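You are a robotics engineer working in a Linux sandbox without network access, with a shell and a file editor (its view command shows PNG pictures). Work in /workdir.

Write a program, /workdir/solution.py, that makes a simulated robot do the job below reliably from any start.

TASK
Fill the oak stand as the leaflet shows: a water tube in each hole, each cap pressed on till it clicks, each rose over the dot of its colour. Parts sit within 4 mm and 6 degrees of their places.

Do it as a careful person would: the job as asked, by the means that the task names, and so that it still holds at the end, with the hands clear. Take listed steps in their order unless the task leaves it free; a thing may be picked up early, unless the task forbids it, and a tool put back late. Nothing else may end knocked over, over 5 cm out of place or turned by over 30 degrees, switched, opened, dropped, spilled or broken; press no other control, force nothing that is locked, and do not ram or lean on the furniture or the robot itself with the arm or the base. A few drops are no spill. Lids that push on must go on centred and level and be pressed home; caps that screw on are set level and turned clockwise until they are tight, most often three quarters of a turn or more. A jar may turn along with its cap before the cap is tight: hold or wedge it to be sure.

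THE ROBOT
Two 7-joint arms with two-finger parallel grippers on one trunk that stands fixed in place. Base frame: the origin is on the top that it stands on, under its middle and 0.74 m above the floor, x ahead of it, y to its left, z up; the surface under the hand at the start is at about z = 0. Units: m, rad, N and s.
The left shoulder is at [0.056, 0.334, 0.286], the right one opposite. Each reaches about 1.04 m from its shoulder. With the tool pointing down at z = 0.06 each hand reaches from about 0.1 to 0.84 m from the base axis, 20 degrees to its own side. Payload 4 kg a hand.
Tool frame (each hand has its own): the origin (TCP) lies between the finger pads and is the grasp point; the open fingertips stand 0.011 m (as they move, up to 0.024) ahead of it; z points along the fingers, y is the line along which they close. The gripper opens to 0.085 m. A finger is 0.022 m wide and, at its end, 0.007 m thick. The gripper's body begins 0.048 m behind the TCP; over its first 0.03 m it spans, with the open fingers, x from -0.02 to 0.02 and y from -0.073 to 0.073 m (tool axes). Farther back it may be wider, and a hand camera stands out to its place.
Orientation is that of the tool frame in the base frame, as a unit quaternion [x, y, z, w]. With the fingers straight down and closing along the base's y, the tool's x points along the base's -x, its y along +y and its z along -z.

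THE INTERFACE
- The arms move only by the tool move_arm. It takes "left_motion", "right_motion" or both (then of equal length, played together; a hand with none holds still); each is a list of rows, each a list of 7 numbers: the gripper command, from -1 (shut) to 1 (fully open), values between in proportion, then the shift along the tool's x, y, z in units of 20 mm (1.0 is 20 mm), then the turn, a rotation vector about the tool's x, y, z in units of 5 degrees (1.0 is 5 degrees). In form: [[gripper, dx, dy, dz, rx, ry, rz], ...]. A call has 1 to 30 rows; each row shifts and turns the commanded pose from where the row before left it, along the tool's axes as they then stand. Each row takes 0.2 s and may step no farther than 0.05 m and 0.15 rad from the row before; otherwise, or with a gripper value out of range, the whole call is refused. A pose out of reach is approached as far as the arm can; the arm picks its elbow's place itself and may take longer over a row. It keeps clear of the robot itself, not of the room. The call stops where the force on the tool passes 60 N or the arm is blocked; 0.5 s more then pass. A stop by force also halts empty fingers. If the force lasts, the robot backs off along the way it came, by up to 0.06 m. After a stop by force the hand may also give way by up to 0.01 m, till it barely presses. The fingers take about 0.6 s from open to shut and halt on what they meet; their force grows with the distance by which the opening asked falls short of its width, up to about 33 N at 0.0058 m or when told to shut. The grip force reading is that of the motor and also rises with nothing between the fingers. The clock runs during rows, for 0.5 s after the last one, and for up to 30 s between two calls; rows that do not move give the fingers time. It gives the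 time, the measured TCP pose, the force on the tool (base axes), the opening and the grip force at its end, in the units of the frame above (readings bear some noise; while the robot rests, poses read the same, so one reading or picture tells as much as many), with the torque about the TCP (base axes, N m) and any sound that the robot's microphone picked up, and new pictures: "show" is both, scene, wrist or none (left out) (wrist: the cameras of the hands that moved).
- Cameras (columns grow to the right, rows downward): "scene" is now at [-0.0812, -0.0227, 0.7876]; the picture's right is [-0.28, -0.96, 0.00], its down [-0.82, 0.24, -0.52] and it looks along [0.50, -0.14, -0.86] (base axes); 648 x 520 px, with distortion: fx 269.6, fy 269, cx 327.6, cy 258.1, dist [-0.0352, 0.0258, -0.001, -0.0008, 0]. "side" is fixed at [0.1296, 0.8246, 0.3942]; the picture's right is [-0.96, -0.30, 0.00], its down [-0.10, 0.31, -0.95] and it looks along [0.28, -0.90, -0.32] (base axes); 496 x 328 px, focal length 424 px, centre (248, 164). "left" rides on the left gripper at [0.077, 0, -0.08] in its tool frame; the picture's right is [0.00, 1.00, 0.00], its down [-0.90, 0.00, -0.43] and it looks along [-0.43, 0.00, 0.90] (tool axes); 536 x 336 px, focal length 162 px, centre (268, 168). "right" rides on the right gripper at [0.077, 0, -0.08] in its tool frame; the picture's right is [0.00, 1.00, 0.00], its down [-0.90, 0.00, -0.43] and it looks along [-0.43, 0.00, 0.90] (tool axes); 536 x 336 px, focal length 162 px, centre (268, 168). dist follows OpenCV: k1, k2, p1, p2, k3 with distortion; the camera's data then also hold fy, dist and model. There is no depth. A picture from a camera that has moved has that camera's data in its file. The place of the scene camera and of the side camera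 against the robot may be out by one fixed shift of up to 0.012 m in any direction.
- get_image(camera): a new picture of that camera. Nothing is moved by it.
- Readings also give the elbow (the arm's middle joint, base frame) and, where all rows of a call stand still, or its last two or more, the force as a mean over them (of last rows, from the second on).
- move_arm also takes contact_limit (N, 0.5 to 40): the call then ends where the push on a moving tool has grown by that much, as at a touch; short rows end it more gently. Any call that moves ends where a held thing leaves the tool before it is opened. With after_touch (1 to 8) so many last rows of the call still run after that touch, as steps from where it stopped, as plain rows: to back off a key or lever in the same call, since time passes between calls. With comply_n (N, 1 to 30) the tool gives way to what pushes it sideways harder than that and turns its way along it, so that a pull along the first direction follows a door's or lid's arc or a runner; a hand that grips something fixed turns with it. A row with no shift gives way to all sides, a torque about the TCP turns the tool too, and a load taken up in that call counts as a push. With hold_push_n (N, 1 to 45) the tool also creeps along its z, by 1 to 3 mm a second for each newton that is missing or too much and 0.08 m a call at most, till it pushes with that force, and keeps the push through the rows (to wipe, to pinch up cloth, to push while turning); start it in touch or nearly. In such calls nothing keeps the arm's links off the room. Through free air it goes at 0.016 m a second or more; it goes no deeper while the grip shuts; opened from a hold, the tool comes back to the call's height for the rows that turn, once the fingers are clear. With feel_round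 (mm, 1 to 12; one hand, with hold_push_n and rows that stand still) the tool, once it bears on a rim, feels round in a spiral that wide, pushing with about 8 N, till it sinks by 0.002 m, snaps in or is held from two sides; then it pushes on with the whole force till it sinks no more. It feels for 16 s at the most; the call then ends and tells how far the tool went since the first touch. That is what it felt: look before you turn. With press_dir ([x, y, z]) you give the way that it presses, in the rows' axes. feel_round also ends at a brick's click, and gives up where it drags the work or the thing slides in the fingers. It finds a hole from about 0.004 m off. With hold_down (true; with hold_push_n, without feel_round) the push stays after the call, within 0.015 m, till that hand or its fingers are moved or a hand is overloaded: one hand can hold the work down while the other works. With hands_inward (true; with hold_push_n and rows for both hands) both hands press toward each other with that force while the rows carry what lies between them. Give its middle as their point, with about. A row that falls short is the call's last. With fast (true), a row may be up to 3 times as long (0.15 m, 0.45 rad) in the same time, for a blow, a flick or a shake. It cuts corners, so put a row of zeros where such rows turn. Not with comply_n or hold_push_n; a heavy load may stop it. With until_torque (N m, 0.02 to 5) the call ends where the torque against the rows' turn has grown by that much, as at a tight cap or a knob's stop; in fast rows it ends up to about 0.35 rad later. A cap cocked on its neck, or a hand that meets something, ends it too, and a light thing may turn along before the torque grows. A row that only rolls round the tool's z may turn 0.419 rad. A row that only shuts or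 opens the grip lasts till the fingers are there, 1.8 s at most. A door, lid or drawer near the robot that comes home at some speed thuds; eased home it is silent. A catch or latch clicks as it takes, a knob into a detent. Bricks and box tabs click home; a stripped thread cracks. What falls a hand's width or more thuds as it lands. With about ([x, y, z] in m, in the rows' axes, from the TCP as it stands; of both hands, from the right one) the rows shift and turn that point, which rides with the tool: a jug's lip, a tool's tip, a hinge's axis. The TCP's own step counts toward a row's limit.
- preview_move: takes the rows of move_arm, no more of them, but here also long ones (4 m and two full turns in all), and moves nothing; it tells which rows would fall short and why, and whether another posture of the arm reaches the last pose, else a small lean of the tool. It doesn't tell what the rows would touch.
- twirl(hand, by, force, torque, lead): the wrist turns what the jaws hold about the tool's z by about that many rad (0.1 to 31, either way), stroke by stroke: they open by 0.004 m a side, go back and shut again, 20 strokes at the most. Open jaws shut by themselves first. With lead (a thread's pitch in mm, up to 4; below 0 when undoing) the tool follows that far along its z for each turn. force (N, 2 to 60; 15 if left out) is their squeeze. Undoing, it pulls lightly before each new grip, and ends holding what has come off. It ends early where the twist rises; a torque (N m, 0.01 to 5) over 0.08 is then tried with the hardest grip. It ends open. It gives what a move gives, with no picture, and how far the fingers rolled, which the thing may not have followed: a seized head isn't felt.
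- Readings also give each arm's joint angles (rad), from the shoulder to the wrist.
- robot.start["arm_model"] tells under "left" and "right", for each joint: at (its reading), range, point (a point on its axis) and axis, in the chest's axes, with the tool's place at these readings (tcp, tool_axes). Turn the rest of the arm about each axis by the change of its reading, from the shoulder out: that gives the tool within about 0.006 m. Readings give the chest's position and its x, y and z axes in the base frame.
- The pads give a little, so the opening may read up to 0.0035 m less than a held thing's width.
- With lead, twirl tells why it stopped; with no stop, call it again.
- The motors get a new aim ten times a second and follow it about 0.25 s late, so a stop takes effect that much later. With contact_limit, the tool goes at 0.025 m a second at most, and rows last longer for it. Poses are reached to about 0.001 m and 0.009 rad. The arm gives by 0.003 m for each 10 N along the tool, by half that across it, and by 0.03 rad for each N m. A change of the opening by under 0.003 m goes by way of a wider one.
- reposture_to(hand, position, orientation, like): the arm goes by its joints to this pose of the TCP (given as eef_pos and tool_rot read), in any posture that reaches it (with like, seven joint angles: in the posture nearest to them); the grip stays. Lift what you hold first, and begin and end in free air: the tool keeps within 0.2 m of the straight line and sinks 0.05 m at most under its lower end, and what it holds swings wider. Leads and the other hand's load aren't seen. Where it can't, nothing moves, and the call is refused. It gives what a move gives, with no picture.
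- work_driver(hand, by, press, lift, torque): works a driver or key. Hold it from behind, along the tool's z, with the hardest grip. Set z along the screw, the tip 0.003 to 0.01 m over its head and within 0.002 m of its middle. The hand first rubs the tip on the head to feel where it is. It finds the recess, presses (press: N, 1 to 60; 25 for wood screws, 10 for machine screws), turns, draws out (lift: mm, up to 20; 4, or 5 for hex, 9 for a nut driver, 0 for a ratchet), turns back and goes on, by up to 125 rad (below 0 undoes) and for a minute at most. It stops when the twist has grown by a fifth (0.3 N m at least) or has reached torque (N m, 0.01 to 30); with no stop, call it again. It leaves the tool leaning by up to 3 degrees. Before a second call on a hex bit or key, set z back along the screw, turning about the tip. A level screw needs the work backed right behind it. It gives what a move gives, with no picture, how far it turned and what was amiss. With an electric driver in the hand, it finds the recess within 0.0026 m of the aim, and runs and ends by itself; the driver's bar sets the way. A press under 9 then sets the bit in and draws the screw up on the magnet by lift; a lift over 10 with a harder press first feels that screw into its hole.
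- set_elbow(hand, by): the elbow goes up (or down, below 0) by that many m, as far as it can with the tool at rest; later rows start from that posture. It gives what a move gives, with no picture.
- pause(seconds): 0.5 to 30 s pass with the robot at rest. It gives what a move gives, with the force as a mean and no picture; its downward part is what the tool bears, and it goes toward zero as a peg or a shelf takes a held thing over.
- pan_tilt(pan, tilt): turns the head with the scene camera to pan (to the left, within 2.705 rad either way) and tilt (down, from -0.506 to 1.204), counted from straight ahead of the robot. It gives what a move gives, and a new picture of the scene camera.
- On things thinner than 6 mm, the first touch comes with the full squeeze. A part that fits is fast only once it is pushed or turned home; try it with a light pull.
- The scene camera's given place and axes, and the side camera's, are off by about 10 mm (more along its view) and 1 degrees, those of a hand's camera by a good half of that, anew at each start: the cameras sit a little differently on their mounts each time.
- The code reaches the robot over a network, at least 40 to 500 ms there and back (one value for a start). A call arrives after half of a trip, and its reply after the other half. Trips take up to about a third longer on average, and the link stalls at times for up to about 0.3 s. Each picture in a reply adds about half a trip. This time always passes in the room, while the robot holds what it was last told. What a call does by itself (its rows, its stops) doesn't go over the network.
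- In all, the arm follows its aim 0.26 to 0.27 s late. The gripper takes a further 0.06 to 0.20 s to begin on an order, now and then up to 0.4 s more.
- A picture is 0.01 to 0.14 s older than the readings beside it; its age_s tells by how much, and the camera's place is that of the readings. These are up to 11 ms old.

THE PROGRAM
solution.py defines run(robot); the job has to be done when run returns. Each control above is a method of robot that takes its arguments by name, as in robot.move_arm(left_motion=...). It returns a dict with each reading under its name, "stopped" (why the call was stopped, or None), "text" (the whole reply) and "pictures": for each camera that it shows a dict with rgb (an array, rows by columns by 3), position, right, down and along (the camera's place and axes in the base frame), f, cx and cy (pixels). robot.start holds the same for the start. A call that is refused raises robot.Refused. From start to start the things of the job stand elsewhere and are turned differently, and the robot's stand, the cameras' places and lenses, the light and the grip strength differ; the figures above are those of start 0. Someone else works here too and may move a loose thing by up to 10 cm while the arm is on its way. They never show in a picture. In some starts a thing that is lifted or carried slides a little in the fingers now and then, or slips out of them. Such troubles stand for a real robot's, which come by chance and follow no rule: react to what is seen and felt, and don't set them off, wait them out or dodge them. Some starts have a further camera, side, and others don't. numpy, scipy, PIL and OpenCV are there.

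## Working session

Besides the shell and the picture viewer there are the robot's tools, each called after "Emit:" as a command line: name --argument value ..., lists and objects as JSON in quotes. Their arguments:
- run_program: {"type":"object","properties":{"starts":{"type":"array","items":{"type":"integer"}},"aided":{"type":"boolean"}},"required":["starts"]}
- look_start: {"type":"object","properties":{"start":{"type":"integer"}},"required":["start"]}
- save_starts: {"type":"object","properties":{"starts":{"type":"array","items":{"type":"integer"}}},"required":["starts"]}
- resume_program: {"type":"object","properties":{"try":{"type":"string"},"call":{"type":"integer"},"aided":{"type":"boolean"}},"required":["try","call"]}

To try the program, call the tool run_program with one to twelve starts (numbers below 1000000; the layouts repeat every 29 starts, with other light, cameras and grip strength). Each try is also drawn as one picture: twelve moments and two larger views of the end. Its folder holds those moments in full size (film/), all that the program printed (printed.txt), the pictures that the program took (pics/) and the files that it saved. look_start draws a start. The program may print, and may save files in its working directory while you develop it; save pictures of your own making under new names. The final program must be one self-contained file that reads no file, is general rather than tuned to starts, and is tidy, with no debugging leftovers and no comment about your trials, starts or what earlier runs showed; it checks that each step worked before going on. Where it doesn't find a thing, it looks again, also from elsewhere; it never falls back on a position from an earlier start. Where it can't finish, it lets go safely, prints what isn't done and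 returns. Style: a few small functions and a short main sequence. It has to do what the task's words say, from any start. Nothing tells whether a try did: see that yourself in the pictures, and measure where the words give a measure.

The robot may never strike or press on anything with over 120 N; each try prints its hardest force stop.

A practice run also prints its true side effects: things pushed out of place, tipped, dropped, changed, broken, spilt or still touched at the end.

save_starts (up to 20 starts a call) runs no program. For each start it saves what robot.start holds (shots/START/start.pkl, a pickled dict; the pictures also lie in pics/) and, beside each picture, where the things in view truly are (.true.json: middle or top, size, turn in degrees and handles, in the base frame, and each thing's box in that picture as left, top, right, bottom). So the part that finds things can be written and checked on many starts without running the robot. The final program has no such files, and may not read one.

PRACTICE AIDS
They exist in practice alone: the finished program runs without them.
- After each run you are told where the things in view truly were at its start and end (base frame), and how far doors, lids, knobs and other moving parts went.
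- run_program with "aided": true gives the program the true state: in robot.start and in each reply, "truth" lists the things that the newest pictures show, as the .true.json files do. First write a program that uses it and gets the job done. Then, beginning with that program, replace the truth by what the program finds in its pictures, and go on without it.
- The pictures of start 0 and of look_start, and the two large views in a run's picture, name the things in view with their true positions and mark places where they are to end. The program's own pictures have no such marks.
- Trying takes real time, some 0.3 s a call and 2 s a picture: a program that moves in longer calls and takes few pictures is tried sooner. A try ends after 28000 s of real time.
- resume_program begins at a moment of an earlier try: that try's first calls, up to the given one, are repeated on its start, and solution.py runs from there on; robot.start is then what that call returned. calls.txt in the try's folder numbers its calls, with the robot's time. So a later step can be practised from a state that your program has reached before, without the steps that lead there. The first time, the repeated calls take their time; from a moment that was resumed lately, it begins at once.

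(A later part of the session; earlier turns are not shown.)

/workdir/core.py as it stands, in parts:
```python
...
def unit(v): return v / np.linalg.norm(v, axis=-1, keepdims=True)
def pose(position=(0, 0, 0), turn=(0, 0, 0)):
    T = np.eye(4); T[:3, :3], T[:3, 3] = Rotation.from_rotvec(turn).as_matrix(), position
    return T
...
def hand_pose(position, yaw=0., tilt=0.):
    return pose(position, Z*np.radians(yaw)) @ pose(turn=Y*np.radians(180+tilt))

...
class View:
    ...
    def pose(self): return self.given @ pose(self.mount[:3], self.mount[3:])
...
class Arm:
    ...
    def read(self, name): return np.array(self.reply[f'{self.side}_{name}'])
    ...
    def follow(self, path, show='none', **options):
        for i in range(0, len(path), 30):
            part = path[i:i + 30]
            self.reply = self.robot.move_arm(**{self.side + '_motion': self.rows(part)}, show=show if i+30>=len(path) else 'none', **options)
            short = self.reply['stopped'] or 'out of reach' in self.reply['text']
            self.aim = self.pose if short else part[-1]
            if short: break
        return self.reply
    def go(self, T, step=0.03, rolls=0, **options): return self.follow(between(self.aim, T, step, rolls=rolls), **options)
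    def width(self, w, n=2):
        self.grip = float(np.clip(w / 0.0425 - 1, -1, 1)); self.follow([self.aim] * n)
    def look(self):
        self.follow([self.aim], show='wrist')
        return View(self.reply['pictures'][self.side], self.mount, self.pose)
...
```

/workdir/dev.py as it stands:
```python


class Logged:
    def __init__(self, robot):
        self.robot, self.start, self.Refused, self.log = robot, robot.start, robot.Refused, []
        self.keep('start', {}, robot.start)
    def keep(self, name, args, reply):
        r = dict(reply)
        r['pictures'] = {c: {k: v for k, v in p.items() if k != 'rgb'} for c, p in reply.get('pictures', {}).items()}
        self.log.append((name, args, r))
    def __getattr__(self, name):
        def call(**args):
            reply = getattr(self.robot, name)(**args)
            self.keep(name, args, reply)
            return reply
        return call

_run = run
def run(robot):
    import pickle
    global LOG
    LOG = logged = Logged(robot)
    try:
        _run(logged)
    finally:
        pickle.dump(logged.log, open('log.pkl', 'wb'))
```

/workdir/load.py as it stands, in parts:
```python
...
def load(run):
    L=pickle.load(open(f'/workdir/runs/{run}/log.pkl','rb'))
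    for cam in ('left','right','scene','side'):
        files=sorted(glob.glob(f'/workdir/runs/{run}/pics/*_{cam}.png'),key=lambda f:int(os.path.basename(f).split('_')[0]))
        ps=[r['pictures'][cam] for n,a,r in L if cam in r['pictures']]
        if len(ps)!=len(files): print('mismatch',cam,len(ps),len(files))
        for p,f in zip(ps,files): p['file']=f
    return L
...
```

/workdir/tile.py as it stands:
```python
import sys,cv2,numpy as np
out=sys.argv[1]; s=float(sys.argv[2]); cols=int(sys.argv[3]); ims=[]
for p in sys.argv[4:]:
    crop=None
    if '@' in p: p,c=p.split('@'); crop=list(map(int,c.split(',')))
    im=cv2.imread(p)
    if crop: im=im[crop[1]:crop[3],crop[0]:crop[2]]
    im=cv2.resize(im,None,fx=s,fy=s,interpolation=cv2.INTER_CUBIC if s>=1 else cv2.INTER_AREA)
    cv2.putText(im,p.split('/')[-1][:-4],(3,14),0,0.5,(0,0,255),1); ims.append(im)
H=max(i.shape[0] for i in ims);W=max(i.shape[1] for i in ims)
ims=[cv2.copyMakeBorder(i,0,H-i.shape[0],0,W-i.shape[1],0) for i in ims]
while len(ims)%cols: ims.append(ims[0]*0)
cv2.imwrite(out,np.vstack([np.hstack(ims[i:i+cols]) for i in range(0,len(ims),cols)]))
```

View /workdir/runs/008_start0/film.png

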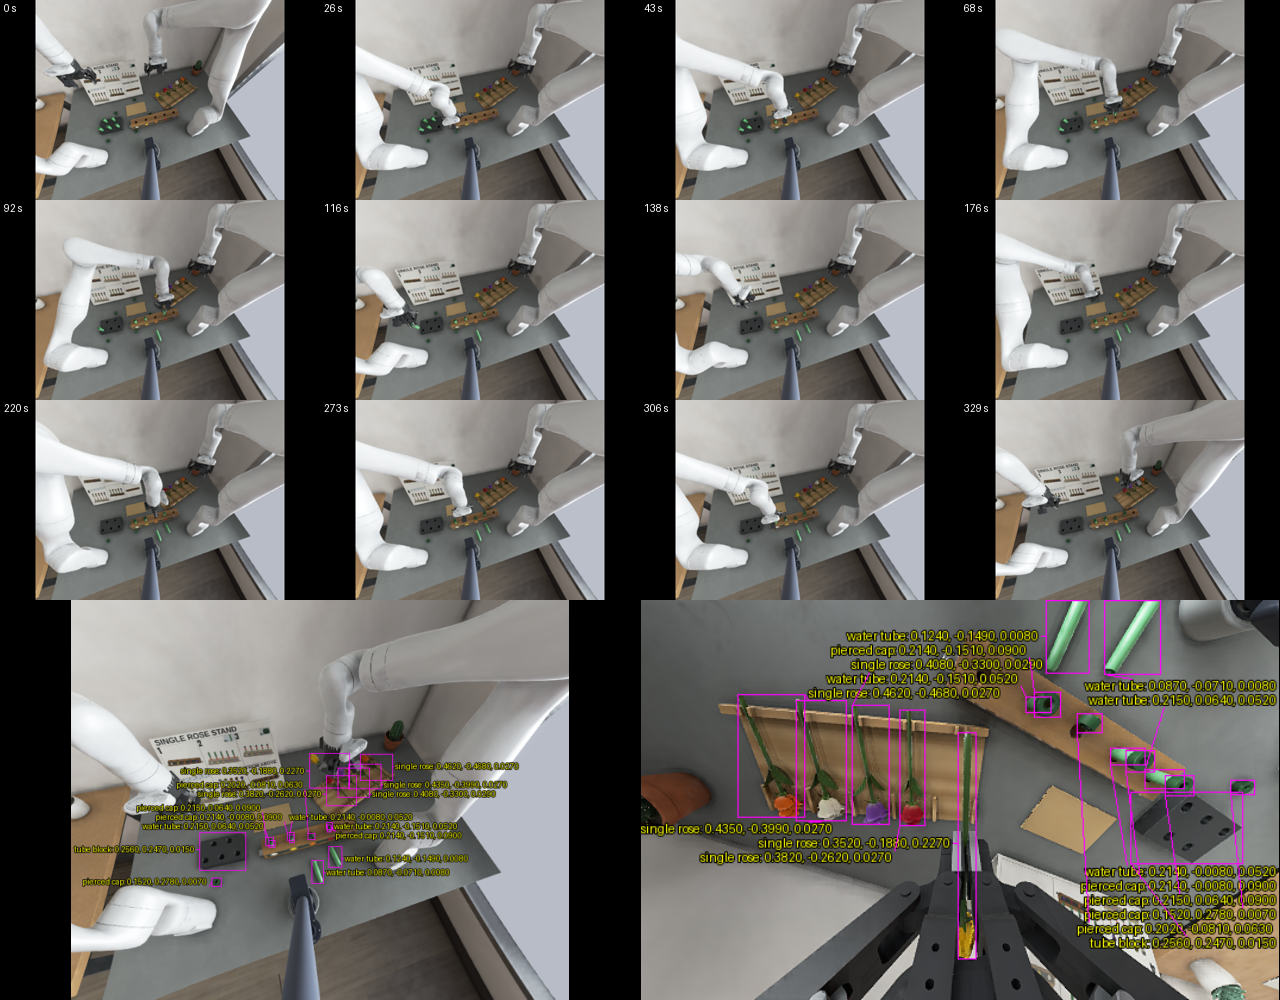

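```bash
cd /workdir && R=runs/008_start0/pics; python tile.py v/a.png 1.3 2 $R/245_right.png $R/247_right.png $R/250_right.png $R/253_right.png $R/255_side.png $R/212_left.png; python - <<'EOF'
import pickle
L=pickle.load(open('/workdir/runs/008_start0/log.pkl','rb'))
for i in (33,34,35,36,37): print(i,L[i][0],[l for l in L[i][2]['text'].split('\n') if not l.startswith(('left','chest','head'))])
print([t for t in L[-2][2]['truth'] if 'rose' in t['name']])
EOF
```

```text
33 move_arm ['time: 318.9', 'right_eef_pos: [0.3341, -0.1957, 0.0795]', 'right_tool_rot: [-0.222, 0.975, 0.002, 0.001]', 'right_force: [-1.0, 0.2, 0.8]', 'right_mean force: [0.03, -0.34, -0.41]', 'right_torque: [-0.01, -0.01, 0.04]', 'right_opening: 0.0296', 'right_grip_force: 0.1', 'right_joint angles: [0.08, 0.463, -0.478, 2.267, 0.44, 0.497, 2.684]', 'right_elbow: [0.2427, -0.318, 0.6659]', "right joints allow a turn about the tool's z of: [6.283, -1.222]"]
34 move_arm ['time: 321.3', 'right_eef_pos: [0.3333, -0.1952, 0.0393]', 'right_tool_rot: [-0.222, 0.975, 0.002, 0.0]', 'right_force: [0.5, 0.3, 0.3]', 'right_torque: [0.02, 0.0, 0.01]', 'right_opening: 0.0296', 'right_grip_force: 0.0', 'right_joint angles: [0.187, 0.564, -0.351, 2.304, 0.555, 0.351, 2.576]', 'right_elbow: [0.2783, -0.2924, 0.643]', "right joints allow a turn about the tool's z of: [6.283, -1.222]"]
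35 move_arm ['time: 323.2', 'right_eef_pos: [0.3338, -0.1954, 0.0396]', 'right_tool_rot: [-0.222, 0.975, 0.002, 0.0]', 'right_force: [0.9, -0.1, 0.1]', 'right_mean force: [-0.01, -0.01, -0.13]', 'right_torque: [-0.02, 0.0, 0.01]', 'right_opening: 0.0038', 'right_grip_force: 28.4', 'right_joint angles: [0.185, 0.564, -0.353, 2.302, 0.555, 0.353, 2.578]', 'right_elbow: [0.2789, -0.2936, 0.6435]', "right joints allow a turn about the tool's z of: [6.283, -1.222]"]
36 move_arm ['time: 324.1', 'right_eef_pos: [0.3338, -0.1954, 0.0396]', 'right_tool_rot: [-0.222, 0.975, 0.002, 0.0]', 'right_force: [0.0, -0.8, 0.0]', 'right_mean force: [-0.26, 0.12, 0.13]', 'right_torque: [-0.01, 0.02, -0.02]', 'right_opening: 0.0035', 'right_grip_force: 28.2', 'right_joint angles: [0.185, 0.564, -0.353, 2.302, 0.555, 0.353, 2.578]', 'right_elbow: [0.2789, -0.2936, 0.6435]', "right joints allow a turn about the tool's z of: [6.283, -1.222]"]
37 move_arm ['time: 327.7', 'right_eef_pos: [0.3338, -0.1959, 0.2395]', 'right_tool_rot: [-0.222, 0.975, 0.002, 0.0]', 'right_force: [-0.1, -0.4, -0.3]', 'right_torque: [0.02, 0.01, -0.01]', 'right_opening: 0.0035', 'right_grip_force: 27.5', 'right_joint angles: [-0.218, 0.126, -0.731, 1.997, 0.093, 1.054, 3.035]', 'right_elbow: [0.1059, -0.3478, 0.7034]', "right joints allow a turn about the tool's z of: [6.109, 0.0]"]
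[{'name': 'single rose', 'centre': [0.435, -0.399, 0.027], 'size': [0.052, 0.035, 0.191], 'yaw': -69.0, 'tilt': 93, 'foot_top_z': [0.004, 0.051]}, {'name': 'single rose', 'centre': [0.352, -0.188, 0.227], 'size': [0.063, 0.036, 0.19], 'yaw': -62.0, 'tilt': 94, 'foot_top_z': [0.187, 0.266]}, {'name': 'single rose', 'centre': [0.462, -0.468, 0.027], 'size': [0.051, 0.037, 0.191], 'yaw': -67.0, 'tilt': 94, 'foot_top_z': [-0.001, 0.055]}, {'name': 'single rose', 'centre': [0.382, -0.262, 0.027], 'size': [0.048, 0.034, 0.191], 'yaw': -70.0, 'tilt': 94, 'foot_top_z': [0.0, 0.054]}, {'name': 'single rose', 'centre': [0.408, -0.33, 0.029], 'size': [0.057, 0.04, 0.191], 'yaw': -65.0, 'tilt': 93, 'foot_top_z': [-0.004, 0.063]}]
```

View /workdir/v/a.png

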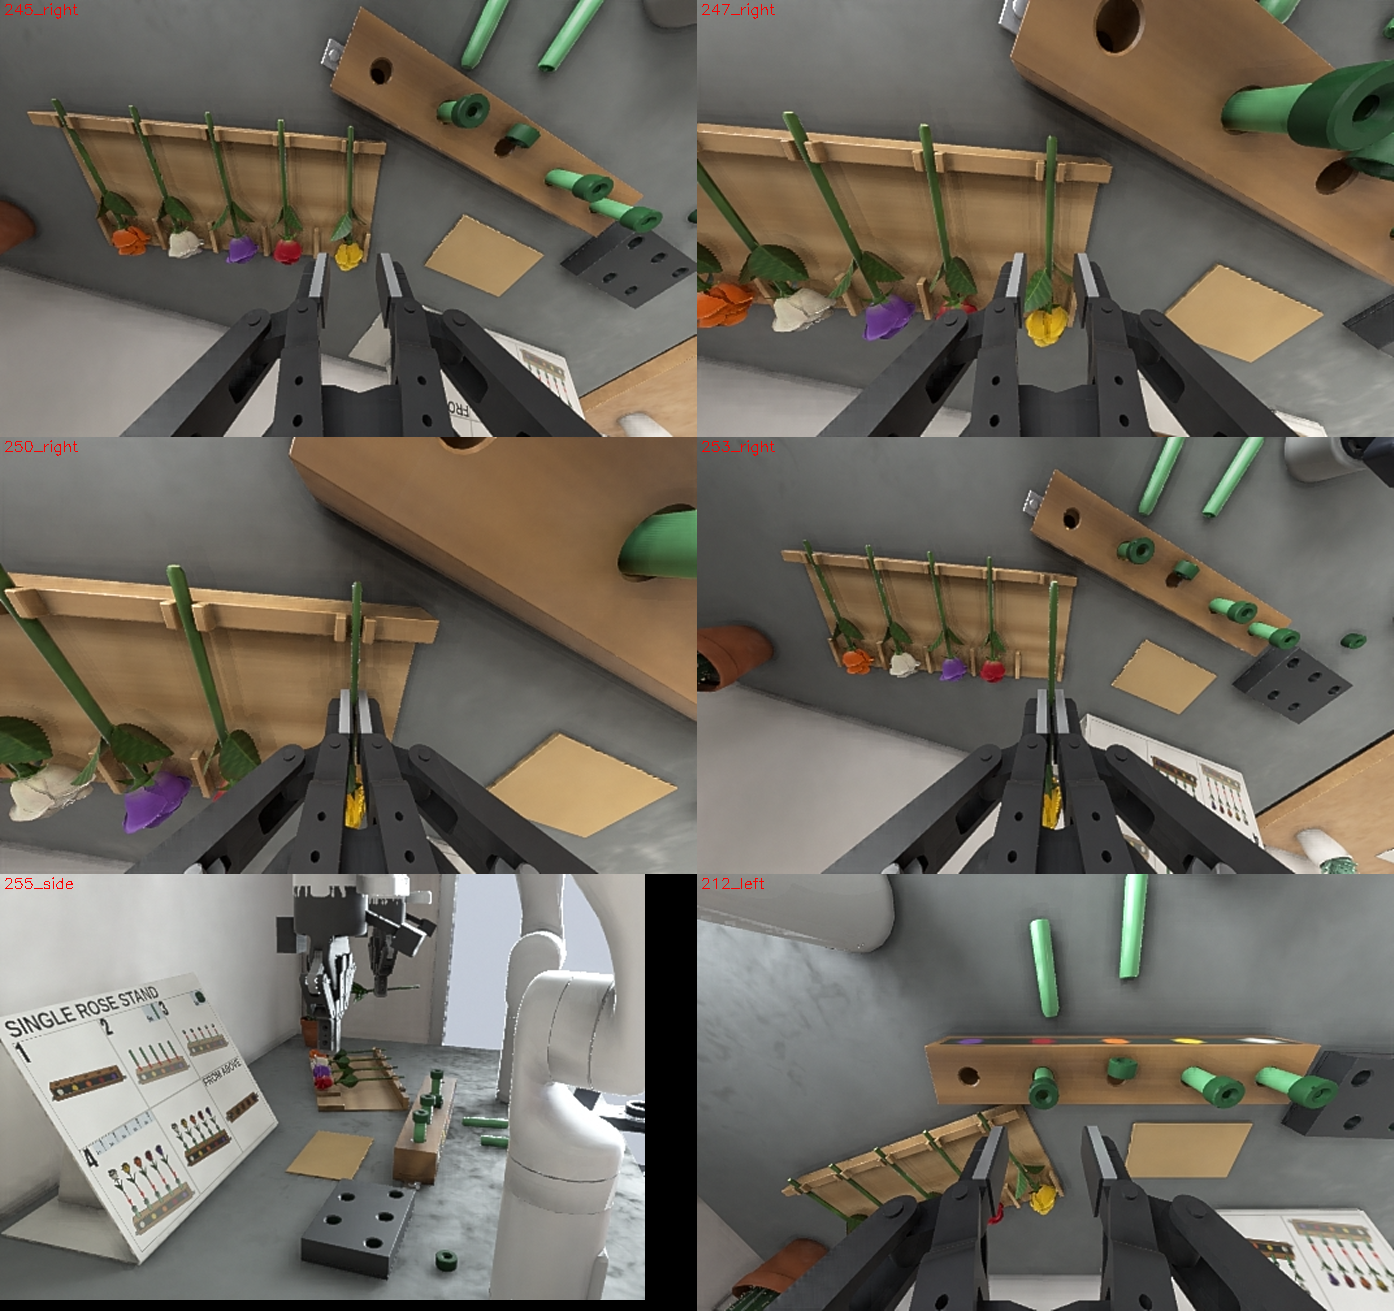

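```bash
cd /workdir && cat > exp.py <<'EOF'
def setup(robot):
    global a,b,out,say,rep,truth
    a=Arm(robot,'left'); b=Arm(robot,'right'); out=open('out.txt','w')
    def say(*t): print(*t,file=out,flush=True)
    def rep(tag,a=a):
        r=a.reply; extra=[l[:90] for l in r['text'].split('\n') if not l.startswith(('left_','right_','chest','head','time','pictures','left joints','right joints','stopped in'))]
        say(tag,np.round(a.pose[:3,3]*1000,1),'F',a.read('force'),'op',a.read('opening'),a.read('grip_force'),bool(r['stopped']),extra,len(robot.log))
    def truth(name,near,cam='scene'):
        t=robot.get_image(camera=cam)['truth']; t=min((x for x in t if name in x['name']),key=lambda x:np.linalg.norm(np.array(x['centre'][:2])-near[:2]),default=None); say('  truth',t and (t['centre'],t['tilt'],t['yaw'],t['foot_top_z']))
TIPS=np.array([(266.6,-228.0,32.7),(293.0,-296.6,33.1),(320.1,-366.0,32.2),(346.8,-435.3,31.5),(374.1,-504.4,31.4)])/1000
DIRS=unit(np.array([(0.90,0.43,-0.07),(0.93,0.35,-0.08),(0.91,0.40,-0.05),(0.93,0.37,-0.06),(0.92,0.38,-0.06)]))
EOF
cat > body.py <<'EOF'
def run(robot):
    setup(robot)
    for tip,d,w in zip(TIPS,DIRS,(0.005,0.004,0.003,0.002,0.001)):
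        yaw=np.degrees(np.arctan2(d[1],d[0]))
        g=tip+d*0.075
        b.width(0.02)
        H=lambda p: hand_pose(p,yaw,0)@pose(-Z*0.012)
        b.go(H(g+Z*0.08)); b.go(H(g),0.01); b.follow([b.aim]); rep('down',b)
        b.width(w,4); rep(f'gripped {w}',b);
        b.go(H(g+Z*0.04),0.01); b.follow([b.aim]*4); rep('up',b); truth('rose',g,'right')
        b.go(H(g),0.01); b.follow([b.aim]*2); b.width(0.02,3);b.go(H(g+Z*0.08))
EOF
cat core.py exp.py body.py dev.py > solution.py
```

```text
(no output)
```

Emit:
run_program --starts '[0]' --aided true

```text
start 0: the program ran to its end; ended at 83 s after 60 calls; force stops 0; side effects: tube rose0 broken; tube rose1 broken; tube rose2 broken; tube rose3 broken; tube rose4 broken; picture: runs/009_start0/film.png
truly, at the start (base frame, m): water tube middle [0.23, 0.304, 0.045], turned -92.0 degrees; single rose middle [0.435, -0.399, 0.027], turned -69.0 degrees; water tube middle [0.228, 0.248, 0.045], turned -92.0 degrees; single rose middle [0.353, -0.188, 0.026], turned -62.0 degrees; water tube middle [0.225, 0.193, 0.045], turned -92.0 degrees; single rose middle [0.462, -0.468, 0.027], turned -67.0 degrees; water tube middle [0.285, 0.274, 0.045], turned -92.0 degrees; single rose middle [0.382, -0.262, 0.027], turned -70.0 degrees; water tube middle [0.282, 0.218, 0.045], turned -92.0 degrees; single rose middle [0.408, -0.33, 0.029], turned -65.0 degrees; pierced cap middle [0.165, 0.078, 0.007], turned 11.0 degrees; pierced cap middle [0.438, 0.048, 0.007], turned 144.0 degrees; pierced cap middle [0.354, 0.212, 0.007], turned 131.0 degrees; pierced cap middle [0.152, 0.278, 0.007], turned 107.0 degrees; pierced cap middle [0.268, -0.052, 0.007], turned 12.0 degrees; stem rest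 middle [0.415, -0.328, 0.018], turned -69.0 degrees
truly, at the end (base frame, m): water tube middle [0.23, 0.304, 0.045], turned -92.0 degrees; single rose middle [0.436, -0.398, 0.027], turned -68.0 degrees; water tube middle [0.228, 0.248, 0.045], turned -92.0 degrees; single rose middle [0.352, -0.187, 0.026], turned -61.0 degrees; water tube middle [0.225, 0.193, 0.045], turned -92.0 degrees; single rose middle [0.462, -0.469, 0.027], turned -67.0 degrees; water tube middle [0.285, 0.274, 0.045], turned -92.0 degrees; single rose middle [0.381, -0.262, 0.027], turned -70.0 degrees; water tube middle [0.282, 0.218, 0.045], turned -92.0 degrees; single rose middle [0.408, -0.33, 0.029], turned -65.0 degrees; pierced cap middle [0.165, 0.078, 0.007], turned 11.0 degrees; pierced cap middle [0.438, 0.048, 0.007], turned 144.0 degrees; pierced cap middle [0.354, 0.212, 0.007], turned 131.0 degrees; pierced cap middle [0.152, 0.278, 0.007], turned 107.0 degrees; pierced cap middle [0.268, -0.052, 0.007], turned 12.0 degrees; stem rest middle [0.415, -0.328, 0.018], turned -69.0 degrees
```

```bash
cd /workdir && cat runs/009_start0/out.txt
```

```text
down [ 334.3 -195.2   39.3] F [ 0.4 -0.2 -0.1] op 0.0197 0.1 False [] 5
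gripped 0.005 [ 334.1 -195.1   39.5] F [ 0.4 -0.1  1.2] op 0.006 0.5 False [] 6
up [ 334.2 -195.4   79.7] F [-0.4  0.3 -0.7] op 0.006 0.9 False [] 8
  truth ([0.353, -0.188, 0.053], 114, -43.0, [-0.017, 0.124])
down [ 362.8 -270.3   39.2] F [-0.2  0.   0.6] op 0.0197 0.0 False [] 17
gripped 0.004 [ 362.8 -270.4   39.2] F [-0.1 -0.4  0.1] op 0.0038 28.8 False [] 18
up [ 362.1 -270.5   79.2] F [-0.3  0.4 -0.2] op 0.0037 28.5 False [] 20
  truth ([0.381, -0.263, 0.067], 94, -70.0, [0.039, 0.095])
down [ 388.6 -335.4   40.9] F [ 0.  -0.4  0. ] op 0.02 0.0 False [] 29
gripped 0.003 [ 388.6 -335.3   40.8] F [ 0.1 -0.3  0.1] op 0.0038 28.6 False [] 30
up [ 388.2 -334.8   80.9] F [0.7 1.  0.3] op 0.0038 27.5 False [] 32
  truth ([0.408, -0.33, 0.07], 93, -65.0, [0.036, 0.104])
down [ 415.4 -407.8   39.5] F [-0.3  0.3 -0.6] op 0.02 0.1 False [] 41
gripped 0.002 [ 415.4 -407.8   39.5] F [ 0.5  0.  -0.3] op 0.0041 28.8 False [] 42
up [ 416.1 -407.3   79.1] F [ 0.9 -0.1  0.3] op 0.0041 28.7 False [] 44
  truth ([0.436, -0.399, 0.067], 94, -68.0, [0.043, 0.092])
down [ 442.7 -475.7   39.9] F [-0.7 -0.6  1.3] op 0.0198 0.1 False [] 53
gripped 0.001 [ 442.7 -475.8   39.9] F [1.6 1.1 0.6] op 0.0036 28.1 False [] 54
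up [ 442.8 -475.4   79.5] F [ 0.3 -0.1 -0.3] op 0.0036 28.5 False [] 56
  truth ([0.462, -0.469, 0.067], 94, -67.0, [0.039, 0.095])
```

```bash
cd /workdir && cat > body.py <<'EOF'
def run(robot):
    setup(robot)
    for tip,d,ws in zip(TIPS,DIRS,((0.007,),(0.009,0.0056),(0.005,),(0.0085,0.005),(0.0075,0.0044))):
        yaw=np.degrees(np.arctan2(d[1],d[0]))
        g=tip+d*0.075
        b.width(0.02)
        H=lambda p: hand_pose(p,yaw,0)@pose(-Z*0.012)
        b.go(H(g+Z*0.08)); b.go(H(g),0.01); b.follow([b.aim]); rep('down',b)
        for w in ws:
            b.width(w,1); rep(f'gripped {w}',b); b.width(w,2); rep(f'gripped {w}',b)
        b.width(0.02,3);b.go(H(g+Z*0.08))
EOF
cat core.py exp.py body.py dev.py > solution.py
```

```text
(no output)
```

Emit:
run_program --starts '[0]' --aided true

```text
start 0: the program ran to its end; ended at 62 s after 46 calls; force stops 0; side effects: none; picture: runs/010_start0/film.png
truly, at the start (base frame, m): water tube middle [0.23, 0.304, 0.045], turned -92.0 degrees; single rose middle [0.435, -0.399, 0.027], turned -69.0 degrees; water tube middle [0.228, 0.248, 0.045], turned -92.0 degrees; single rose middle [0.353, -0.188, 0.026], turned -62.0 degrees; water tube middle [0.225, 0.193, 0.045], turned -92.0 degrees; single rose middle [0.462, -0.468, 0.027], turned -67.0 degrees; water tube middle [0.285, 0.274, 0.045], turned -92.0 degrees; single rose middle [0.382, -0.262, 0.027], turned -70.0 degrees; water tube middle [0.282, 0.218, 0.045], turned -92.0 degrees; single rose middle [0.408, -0.33, 0.029], turned -65.0 degrees; pierced cap middle [0.165, 0.078, 0.007], turned 11.0 degrees; pierced cap middle [0.438, 0.048, 0.007], turned 144.0 degrees; pierced cap middle [0.354, 0.212, 0.007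], turned 131.0 degrees; pierced cap middle [0.152, 0.278, 0.007], turned 107.0 degrees; pierced cap middle [0.268, -0.052, 0.007], turned 12.0 degrees; stem rest middle [0.415, -0.328, 0.018], turned -69.0 degrees
truly, at the end (base frame, m): water tube middle [0.23, 0.304, 0.045], turned -92.0 degrees; single rose middle [0.435, -0.399, 0.027], turned -68.0 degrees; water tube middle [0.228, 0.248, 0.045], turned -92.0 degrees; single rose middle [0.353, -0.188, 0.026], turned -62.0 degrees; water tube middle [0.225, 0.193, 0.045], turned -92.0 degrees; single rose middle [0.462, -0.469, 0.027], turned -67.0 degrees; water tube middle [0.285, 0.274, 0.045], turned -92.0 degrees; single rose middle [0.382, -0.262, 0.027], turned -70.0 degrees; water tube middle [0.282, 0.218, 0.045], turned -92.0 degrees; single rose middle [0.408, -0.33, 0.029], turned -65.0 degrees; pierced cap middle [0.165, 0.078, 0.007], turned 11.0 degrees; pierced cap middle [0.438, 0.048, 0.007], turned 144.0 degrees; pierced cap middle [0.354, 0.212, 0.007], turned 131.0 degrees; pierced cap middle [0.152, 0.278, 0.007], turned 107.0 degrees; pierced cap middle [0.268, -0.052, 0.007], turned 12.0 degrees; stem rest middle [0.415, -0.328, 0.018], turned -69.0 degrees
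```

```bash
cd /workdir && cat runs/010_start0/out.txt
```

```text
down [ 334.4 -195.2   39.3] F [-0.1 -0.2 -0.4] op 0.0197 0.0 False [] 5
gripped 0.007 [ 334.4 -195.2   39.3] F [ 0.1 -0.2  0.1] op 0.0074 0.1 False [] 6
gripped 0.007 [ 334.4 -195.2   39.3] F [ 0.1 -1.2 -0.7] op 0.0074 0.0 False [] 7
down [ 362.2 -269.5   39.4] F [-0.2  0.  -0.5] op 0.0196 0.0 False [] 13
gripped 0.009 [ 362.2 -269.5   39.4] F [-0.7 -0.2  1. ] op 0.0096 0.1 False [] 14
gripped 0.009 [ 362.2 -269.5   39.4] F [0.4 0.2 0.2] op 0.0096 0.1 False [] 15
gripped 0.0056 [ 362.2 -269.6   39.4] F [-0.5 -0.5 -0.1] op 0.0056 0.8 False [] 16
gripped 0.0056 [ 362.2 -269.5   39.4] F [ 0.2 -1.4  0.5] op 0.0056 0.5 False [] 17
down [ 389.2 -335.1   40.9] F [-0.9 -1.1 -1.2] op 0.0202 0.0 False [] 23
gripped 0.005 [ 389.2 -335.2   40.9] F [ 0.  -0.1  0.2] op 0.0058 0.0 False [] 24
gripped 0.005 [ 389.2 -335.2   40.9] F [ 0.4  0.5 -1.1] op 0.0058 0.0 False [] 25
down [ 415.8 -407.4   39.2] F [-0.1 -0.3  0.1] op 0.0199 0.2 False [] 31
gripped 0.0085 [ 415.8 -407.4   39.1] F [ 0.   0.4 -0.1] op 0.0077 0.0 False [] 32
gripped 0.0085 [ 415.8 -407.4   39.1] F [-0.8  1.   0.6] op 0.0077 0.0 False [] 33
gripped 0.005 [ 415.8 -407.4   39.2] F [0.2 0.4 0.9] op 0.0058 4.3 False [] 34
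gripped 0.005 [ 415.8 -407.4   39.2] F [0.1 0.  0.2] op 0.0058 4.4 False [] 35
down [ 443.1 -475.3   39.4] F [-0.3  0.2 -0.4] op 0.0201 0.0 False [] 41
gripped 0.0075 [ 443.  -475.3   39.4] F [-0.4 -0.4  0.4] op 0.0082 0.1 False [] 42
gripped 0.0075 [ 443.  -475.3   39.4] F [ 0.4  0.7 -1. ] op 0.0082 0.0 False [] 43
gripped 0.0044 [ 443.  -475.3   39.3] F [ 0.2 -0.5  0.6] op 0.0055 3.9 False [] 44
gripped 0.0044 [ 443.  -475.3   39.3] F [-0.6  0.3 -0.4] op 0.0055 3.9 False [] 45
```

```bash
cd /workdir && R=runs/004_start0/pics; python tile.py v/a.png 0.8 3 $R/002_right.png $R/004_left.png $R/007_left.png $R/010_left.png $R/013_left.png $R/018_left.png $R/021_left.png $R/025_right.png $R/027_right.png; ls runs/003_start8/pics; ls pics | head
```

```text
000_left.json
000_left.png
000_right.json
000_right.png
000_scene.json
000_scene.png
000_side.json
000_side.png
```

View /workdir/v/a.png

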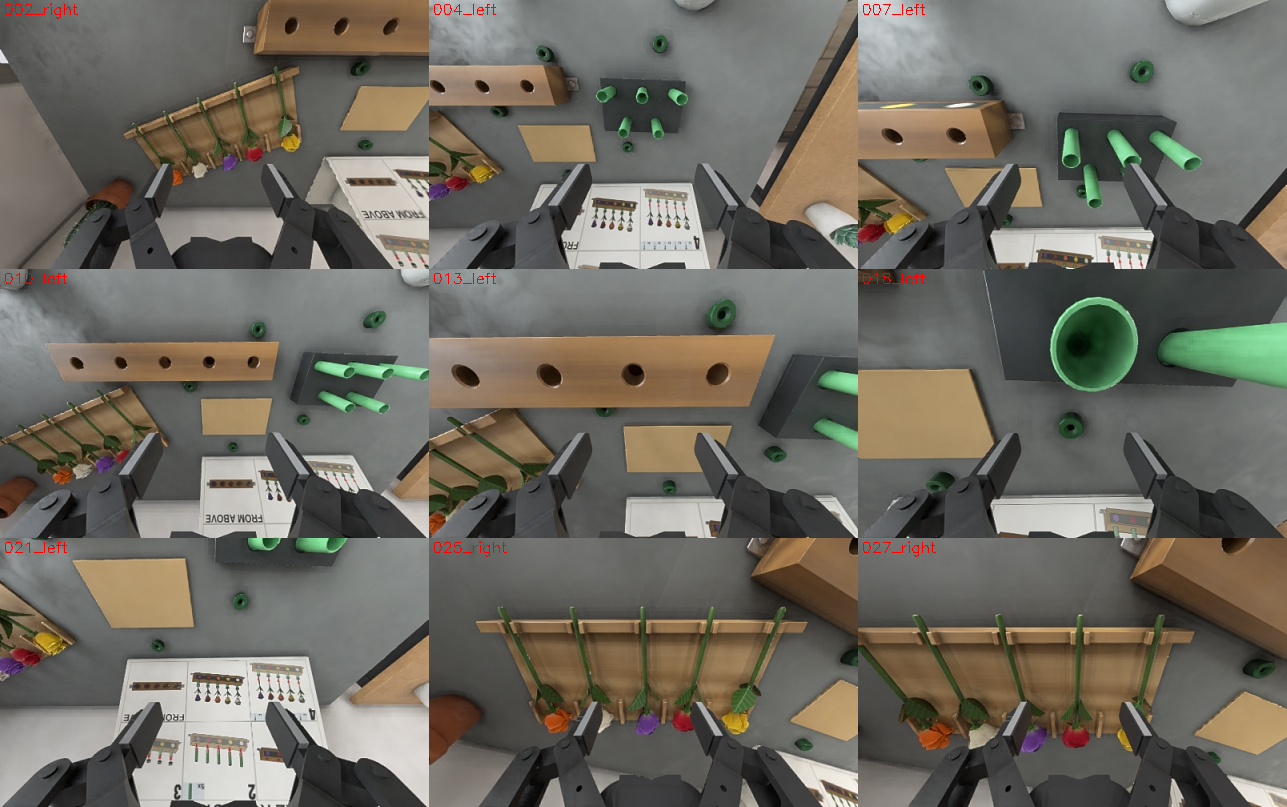

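```bash
cd /workdir && sed -n '200,212p' runs/008_start0/calls.txt; cat > body.py <<'EOF'
def run(robot):
    setup(robot)
    a.go(hand_pose([0.40,0.13,0.26],0,-65)); a.look()
    a.go(hand_pose([0.46,0.22,0.17],0,-65)); a.look()
    a.go(hand_pose([0.3,0.25,0.3]))
    for tip,d,w in zip(TIPS,DIRS,(0.0043,0.00426,0.0043,0.0045,0.0048)):
        yaw=np.degrees(np.arctan2(d[1],d[0]))
        g=tip+d*0.085
        b.width(0.02)
        H=lambda p: hand_pose(p,yaw,30)@pose(-Z*0.010)
        b.go(H(g+Z*0.08)); b.go(H(g),0.01); b.follow([b.aim]); rep('down',b); b.look()
        for w0 in (0.02,0.02,0.012,0.012,0.009,0.009,0.0075,0.0075):
            b.width(w0,2); o=b.read('opening'); b.width(w,3); say(w0,o,w,b.read('opening'),b.read('grip_force'))
        b.go(H(g+Z*0.06),0.01); b.follow([b.aim]*4); rep('up',b); truth('rose',g,'right')
        b.go(H(g),0.005,contact_limit=3); b.follow([b.aim]*2); rep('back',b); b.width(0.02,3);b.go(H(g+Z*0.08))
EOF
cat core.py exp.py body.py dev.py > solution.py
```

```text
200 300.9 s move_arm
201 303.0 s move_arm
202 305.5 s move_arm
203 306.6 s move_arm
204 308.1 s move_arm
205 308.2 s get_image
206 310.6 s move_arm
207 312.3 s move_arm
208 314.8 s move_arm
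209 315.7 s move_arm
210 318.1 s move_arm
211 318.9 s move_arm
212 321.3 s move_arm
```

Emit:
run_program --starts '[0]' --aided true

```text
start 0: the program ran to its end; ended at 207 s after 145 calls; force stops 0; side effects: tube rose0 broken; tube rose1 broken; tube rose2 broken; tube rose3 broken; tube rose4 broken; picture: runs/011_start0/film.png
truly, at the start (base frame, m): water tube middle [0.23, 0.304, 0.045], turned -92.0 degrees; single rose middle [0.435, -0.399, 0.027], turned -69.0 degrees; water tube middle [0.228, 0.248, 0.045], turned -92.0 degrees; single rose middle [0.353, -0.188, 0.026], turned -62.0 degrees; water tube middle [0.225, 0.193, 0.045], turned -92.0 degrees; single rose middle [0.462, -0.468, 0.027], turned -67.0 degrees; water tube middle [0.285, 0.274, 0.045], turned -92.0 degrees; single rose middle [0.382, -0.262, 0.027], turned -70.0 degrees; water tube middle [0.282, 0.218, 0.045], turned -92.0 degrees; single rose middle [0.408, -0.33, 0.029], turned -65.0 degrees; pierced cap middle [0.165, 0.078, 0.007], turned 11.0 degrees; pierced cap middle [0.438, 0.048, 0.007], turned 144.0 degrees; pierced cap middle [0.354, 0.212, 0.007], turned 131.0 degrees; pierced cap middle [0.152, 0.278, 0.007], turned 107.0 degrees; pierced cap middle [0.268, -0.052, 0.007], turned 12.0 degrees; stem rest middle [0.415, -0.328, 0.018], turned -69.0 degrees
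truly, at the end (base frame, m): water tube middle [0.23, 0.304, 0.045], turned -92.0 degrees; single rose middle [0.437, -0.404, 0.027], turned -75.0 degrees; water tube middle [0.228, 0.248, 0.045], turned -92.0 degrees; single rose middle [0.352, -0.191, 0.026], turned -66.0 degrees; water tube middle [0.225, 0.193, 0.045], turned -92.0 degrees; single rose middle [0.463, -0.471, 0.027], turned -71.0 degrees; water tube middle [0.285, 0.274, 0.045], turned -92.0 degrees; single rose middle [0.383, -0.264, 0.027], turned -75.0 degrees; water tube middle [0.282, 0.218, 0.045], turned -92.0 degrees; single rose middle [0.408, -0.332, 0.023], turned -74.0 degrees; pierced cap middle [0.165, 0.078, 0.007], turned 11.0 degrees; pierced cap middle [0.438, 0.048, 0.007], turned 144.0 degrees; pierced cap middle [0.354, 0.212, 0.007], turned 131.0 degrees; pierced cap middle [0.152, 0.278, 0.007], turned 107.0 degrees; pierced cap middle [0.268, -0.052, 0.007], turned 12.0 degrees; stem rest middle [0.415, -0.328, 0.018], turned -69.0 degrees
```

```bash
cd /workdir && cat runs/011_start0/out.txt; ls runs/011_start0/pics | grep png | tr '\n' ' '
```

```text
down [ 347.3 -189.5   35.5] F [ 0.8 -0.2  0.7] op 0.0202 0.1 False [] 10
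0.02 0.0202 0.0043 0.0066 26.8
0.02 0.02 0.0043 0.0061 29.3
0.012 0.012 0.0043 0.0063 5.8
0.012 0.0121 0.0043 0.0059 6.0
0.009 0.0101 0.0043 0.0061 5.8
0.009 0.01 0.0043 0.0065 6.2
0.0075 0.0081 0.0043 0.0064 6.0
0.0075 0.0078 0.0043 0.0065 5.1
up [ 347.2 -189.8   95.2] F [0.2 1.1 0.5] op 0.0061 4.9 False [] 29
  truth ([0.353, -0.19, 0.086], 101, -64.0, [0.037, 0.134])
back [ 347.  -189.3   39.1] F [0.5 0.4 1. ] op 0.0061 5.3 False [] 32
down [ 376.9 -265.4   35.6] F [-0.6  0.2 -0.4] op 0.0197 0.0 False [] 38
0.02 0.0197 0.00426 0.0064 27.9
0.02 0.0201 0.00426 0.0062 6.4
0.012 0.0121 0.00426 0.0066 5.9
0.012 0.0122 0.00426 0.0066 6.6
0.009 0.0096 0.00426 0.006 6.1
0.009 0.0102 0.00426 0.0066 6.1
0.0075 0.0079 0.00426 0.0064 6.6
0.0075 0.0078 0.00426 0.006 28.6
up [ 376.5 -265.6   95.6] F [ 0.2 -0.1 -0.7] op 0.0056 28.1 False [] 57
  truth ([0.382, -0.264, 0.087], 94, -76.0, [0.059, 0.116])
back [ 377.1 -265.3   35.8] F [ 0.4 -0.4  0.5] op 0.0056 27.7 False [] 60
down [ 401.8 -330.7   37.7] F [ 0.1 -0.8 -0.4] op 0.02 0.1 False [] 66
0.02 0.02 0.0043 0.0057 29.5
0.02 0.0201 0.0043 0.0059 5.5
0.012 0.0119 0.0043 0.0059 5.9
0.012 0.0123 0.0043 0.0061 5.5
0.009 0.0099 0.0043 0.0064 5.7
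0.009 0.0098 0.0043 0.0065 5.8
0.0075 0.0082 0.0043 0.0064 6.3
0.0075 0.0079 0.0043 0.0063 6.1
up [ 403.  -329.8   97.5] F [-0.3 -0.2  0.7] op 0.0063 5.6 False [] 85
  truth ([0.409, -0.331, 0.083], 95, -74.0, [0.04, 0.126])
back [ 402.  -330.7   38. ] F [ 0.   0.1 -0.1] op 0.0059 5.8 False [] 88
down [ 429.7 -402.2   35. ] F [0.1 1.1 0.5] op 0.02 0.0 False [] 94
0.02 0.02 0.0045 0.0068 26.3
0.02 0.0201 0.0045 0.0066 6.7
0.012 0.0119 0.0045 0.0065 29.7
0.012 0.0118 0.0045 0.0065 6.6
0.009 0.0101 0.0045 0.0071 6.3
0.009 0.0101 0.0045 0.0068 5.9
0.0075 0.008 0.0045 0.0065 6.4
0.0075 0.0078 0.0045 0.0068 6.6
up [ 430.  -401.5   95.2] F [ 0.5 -0.1  0.1] op 0.0068 6.5 False [] 113
  truth ([0.436, -0.4, 0.087], 95, -73.0, [0.061, 0.114])
back [ 431.  -401.8   37.7] F [ 0.3 -0.3  0.3] op 0.0068 6.4 False [] 116
down [ 456.  -470.2   35.4] F [-0.9 -0.1  0.2] op 0.02 0.1 False [] 122
0.02 0.02 0.0048 0.0068 6.6
0.02 0.0201 0.0048 0.0067 6.3
0.012 0.0117 0.0048 0.0072 6.4
0.012 0.0124 0.0048 0.0059 26.8
0.009 0.0098 0.0048 0.0062 5.1
0.009 0.01 0.0048 0.0065 5.6
0.0075 0.0078 0.0048 0.0064 5.8
0.0075 0.0082 0.0048 0.0065 6.2
up [ 455.4 -469.8   94.7] F [-0.1  0.4 -0.1] op 0.0065 6.5 False [] 141
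  truth ([0.461, -0.47, 0.087], 95, -71.0, [0.056, 0.117])
back [ 456.6 -470.    35.4] F [0.3 0.6 0.2] op 0.0065 5.6 False [] 144
000_left.png 000_right.png 000_scene.png 000_side.png 002_left.png 005_left.png 013_right.png 036_right.png 047_right.png 071_right.png 082_right.png 105_right.png 116_right.png 138_right.png 148_right.png 170_right.png 
```

```bash
cd /workdir && R=runs/011_start0/pics; python tile.py v/a.png 2 2 $R/002_left.png $R/005_left.png; python tile.py v/b.png 2 4 $(for n in 013 036 047 071 082 105 116 138; do echo $R/${n}_right.png@170,60,370,336; done)
```

```text
(no output)
```

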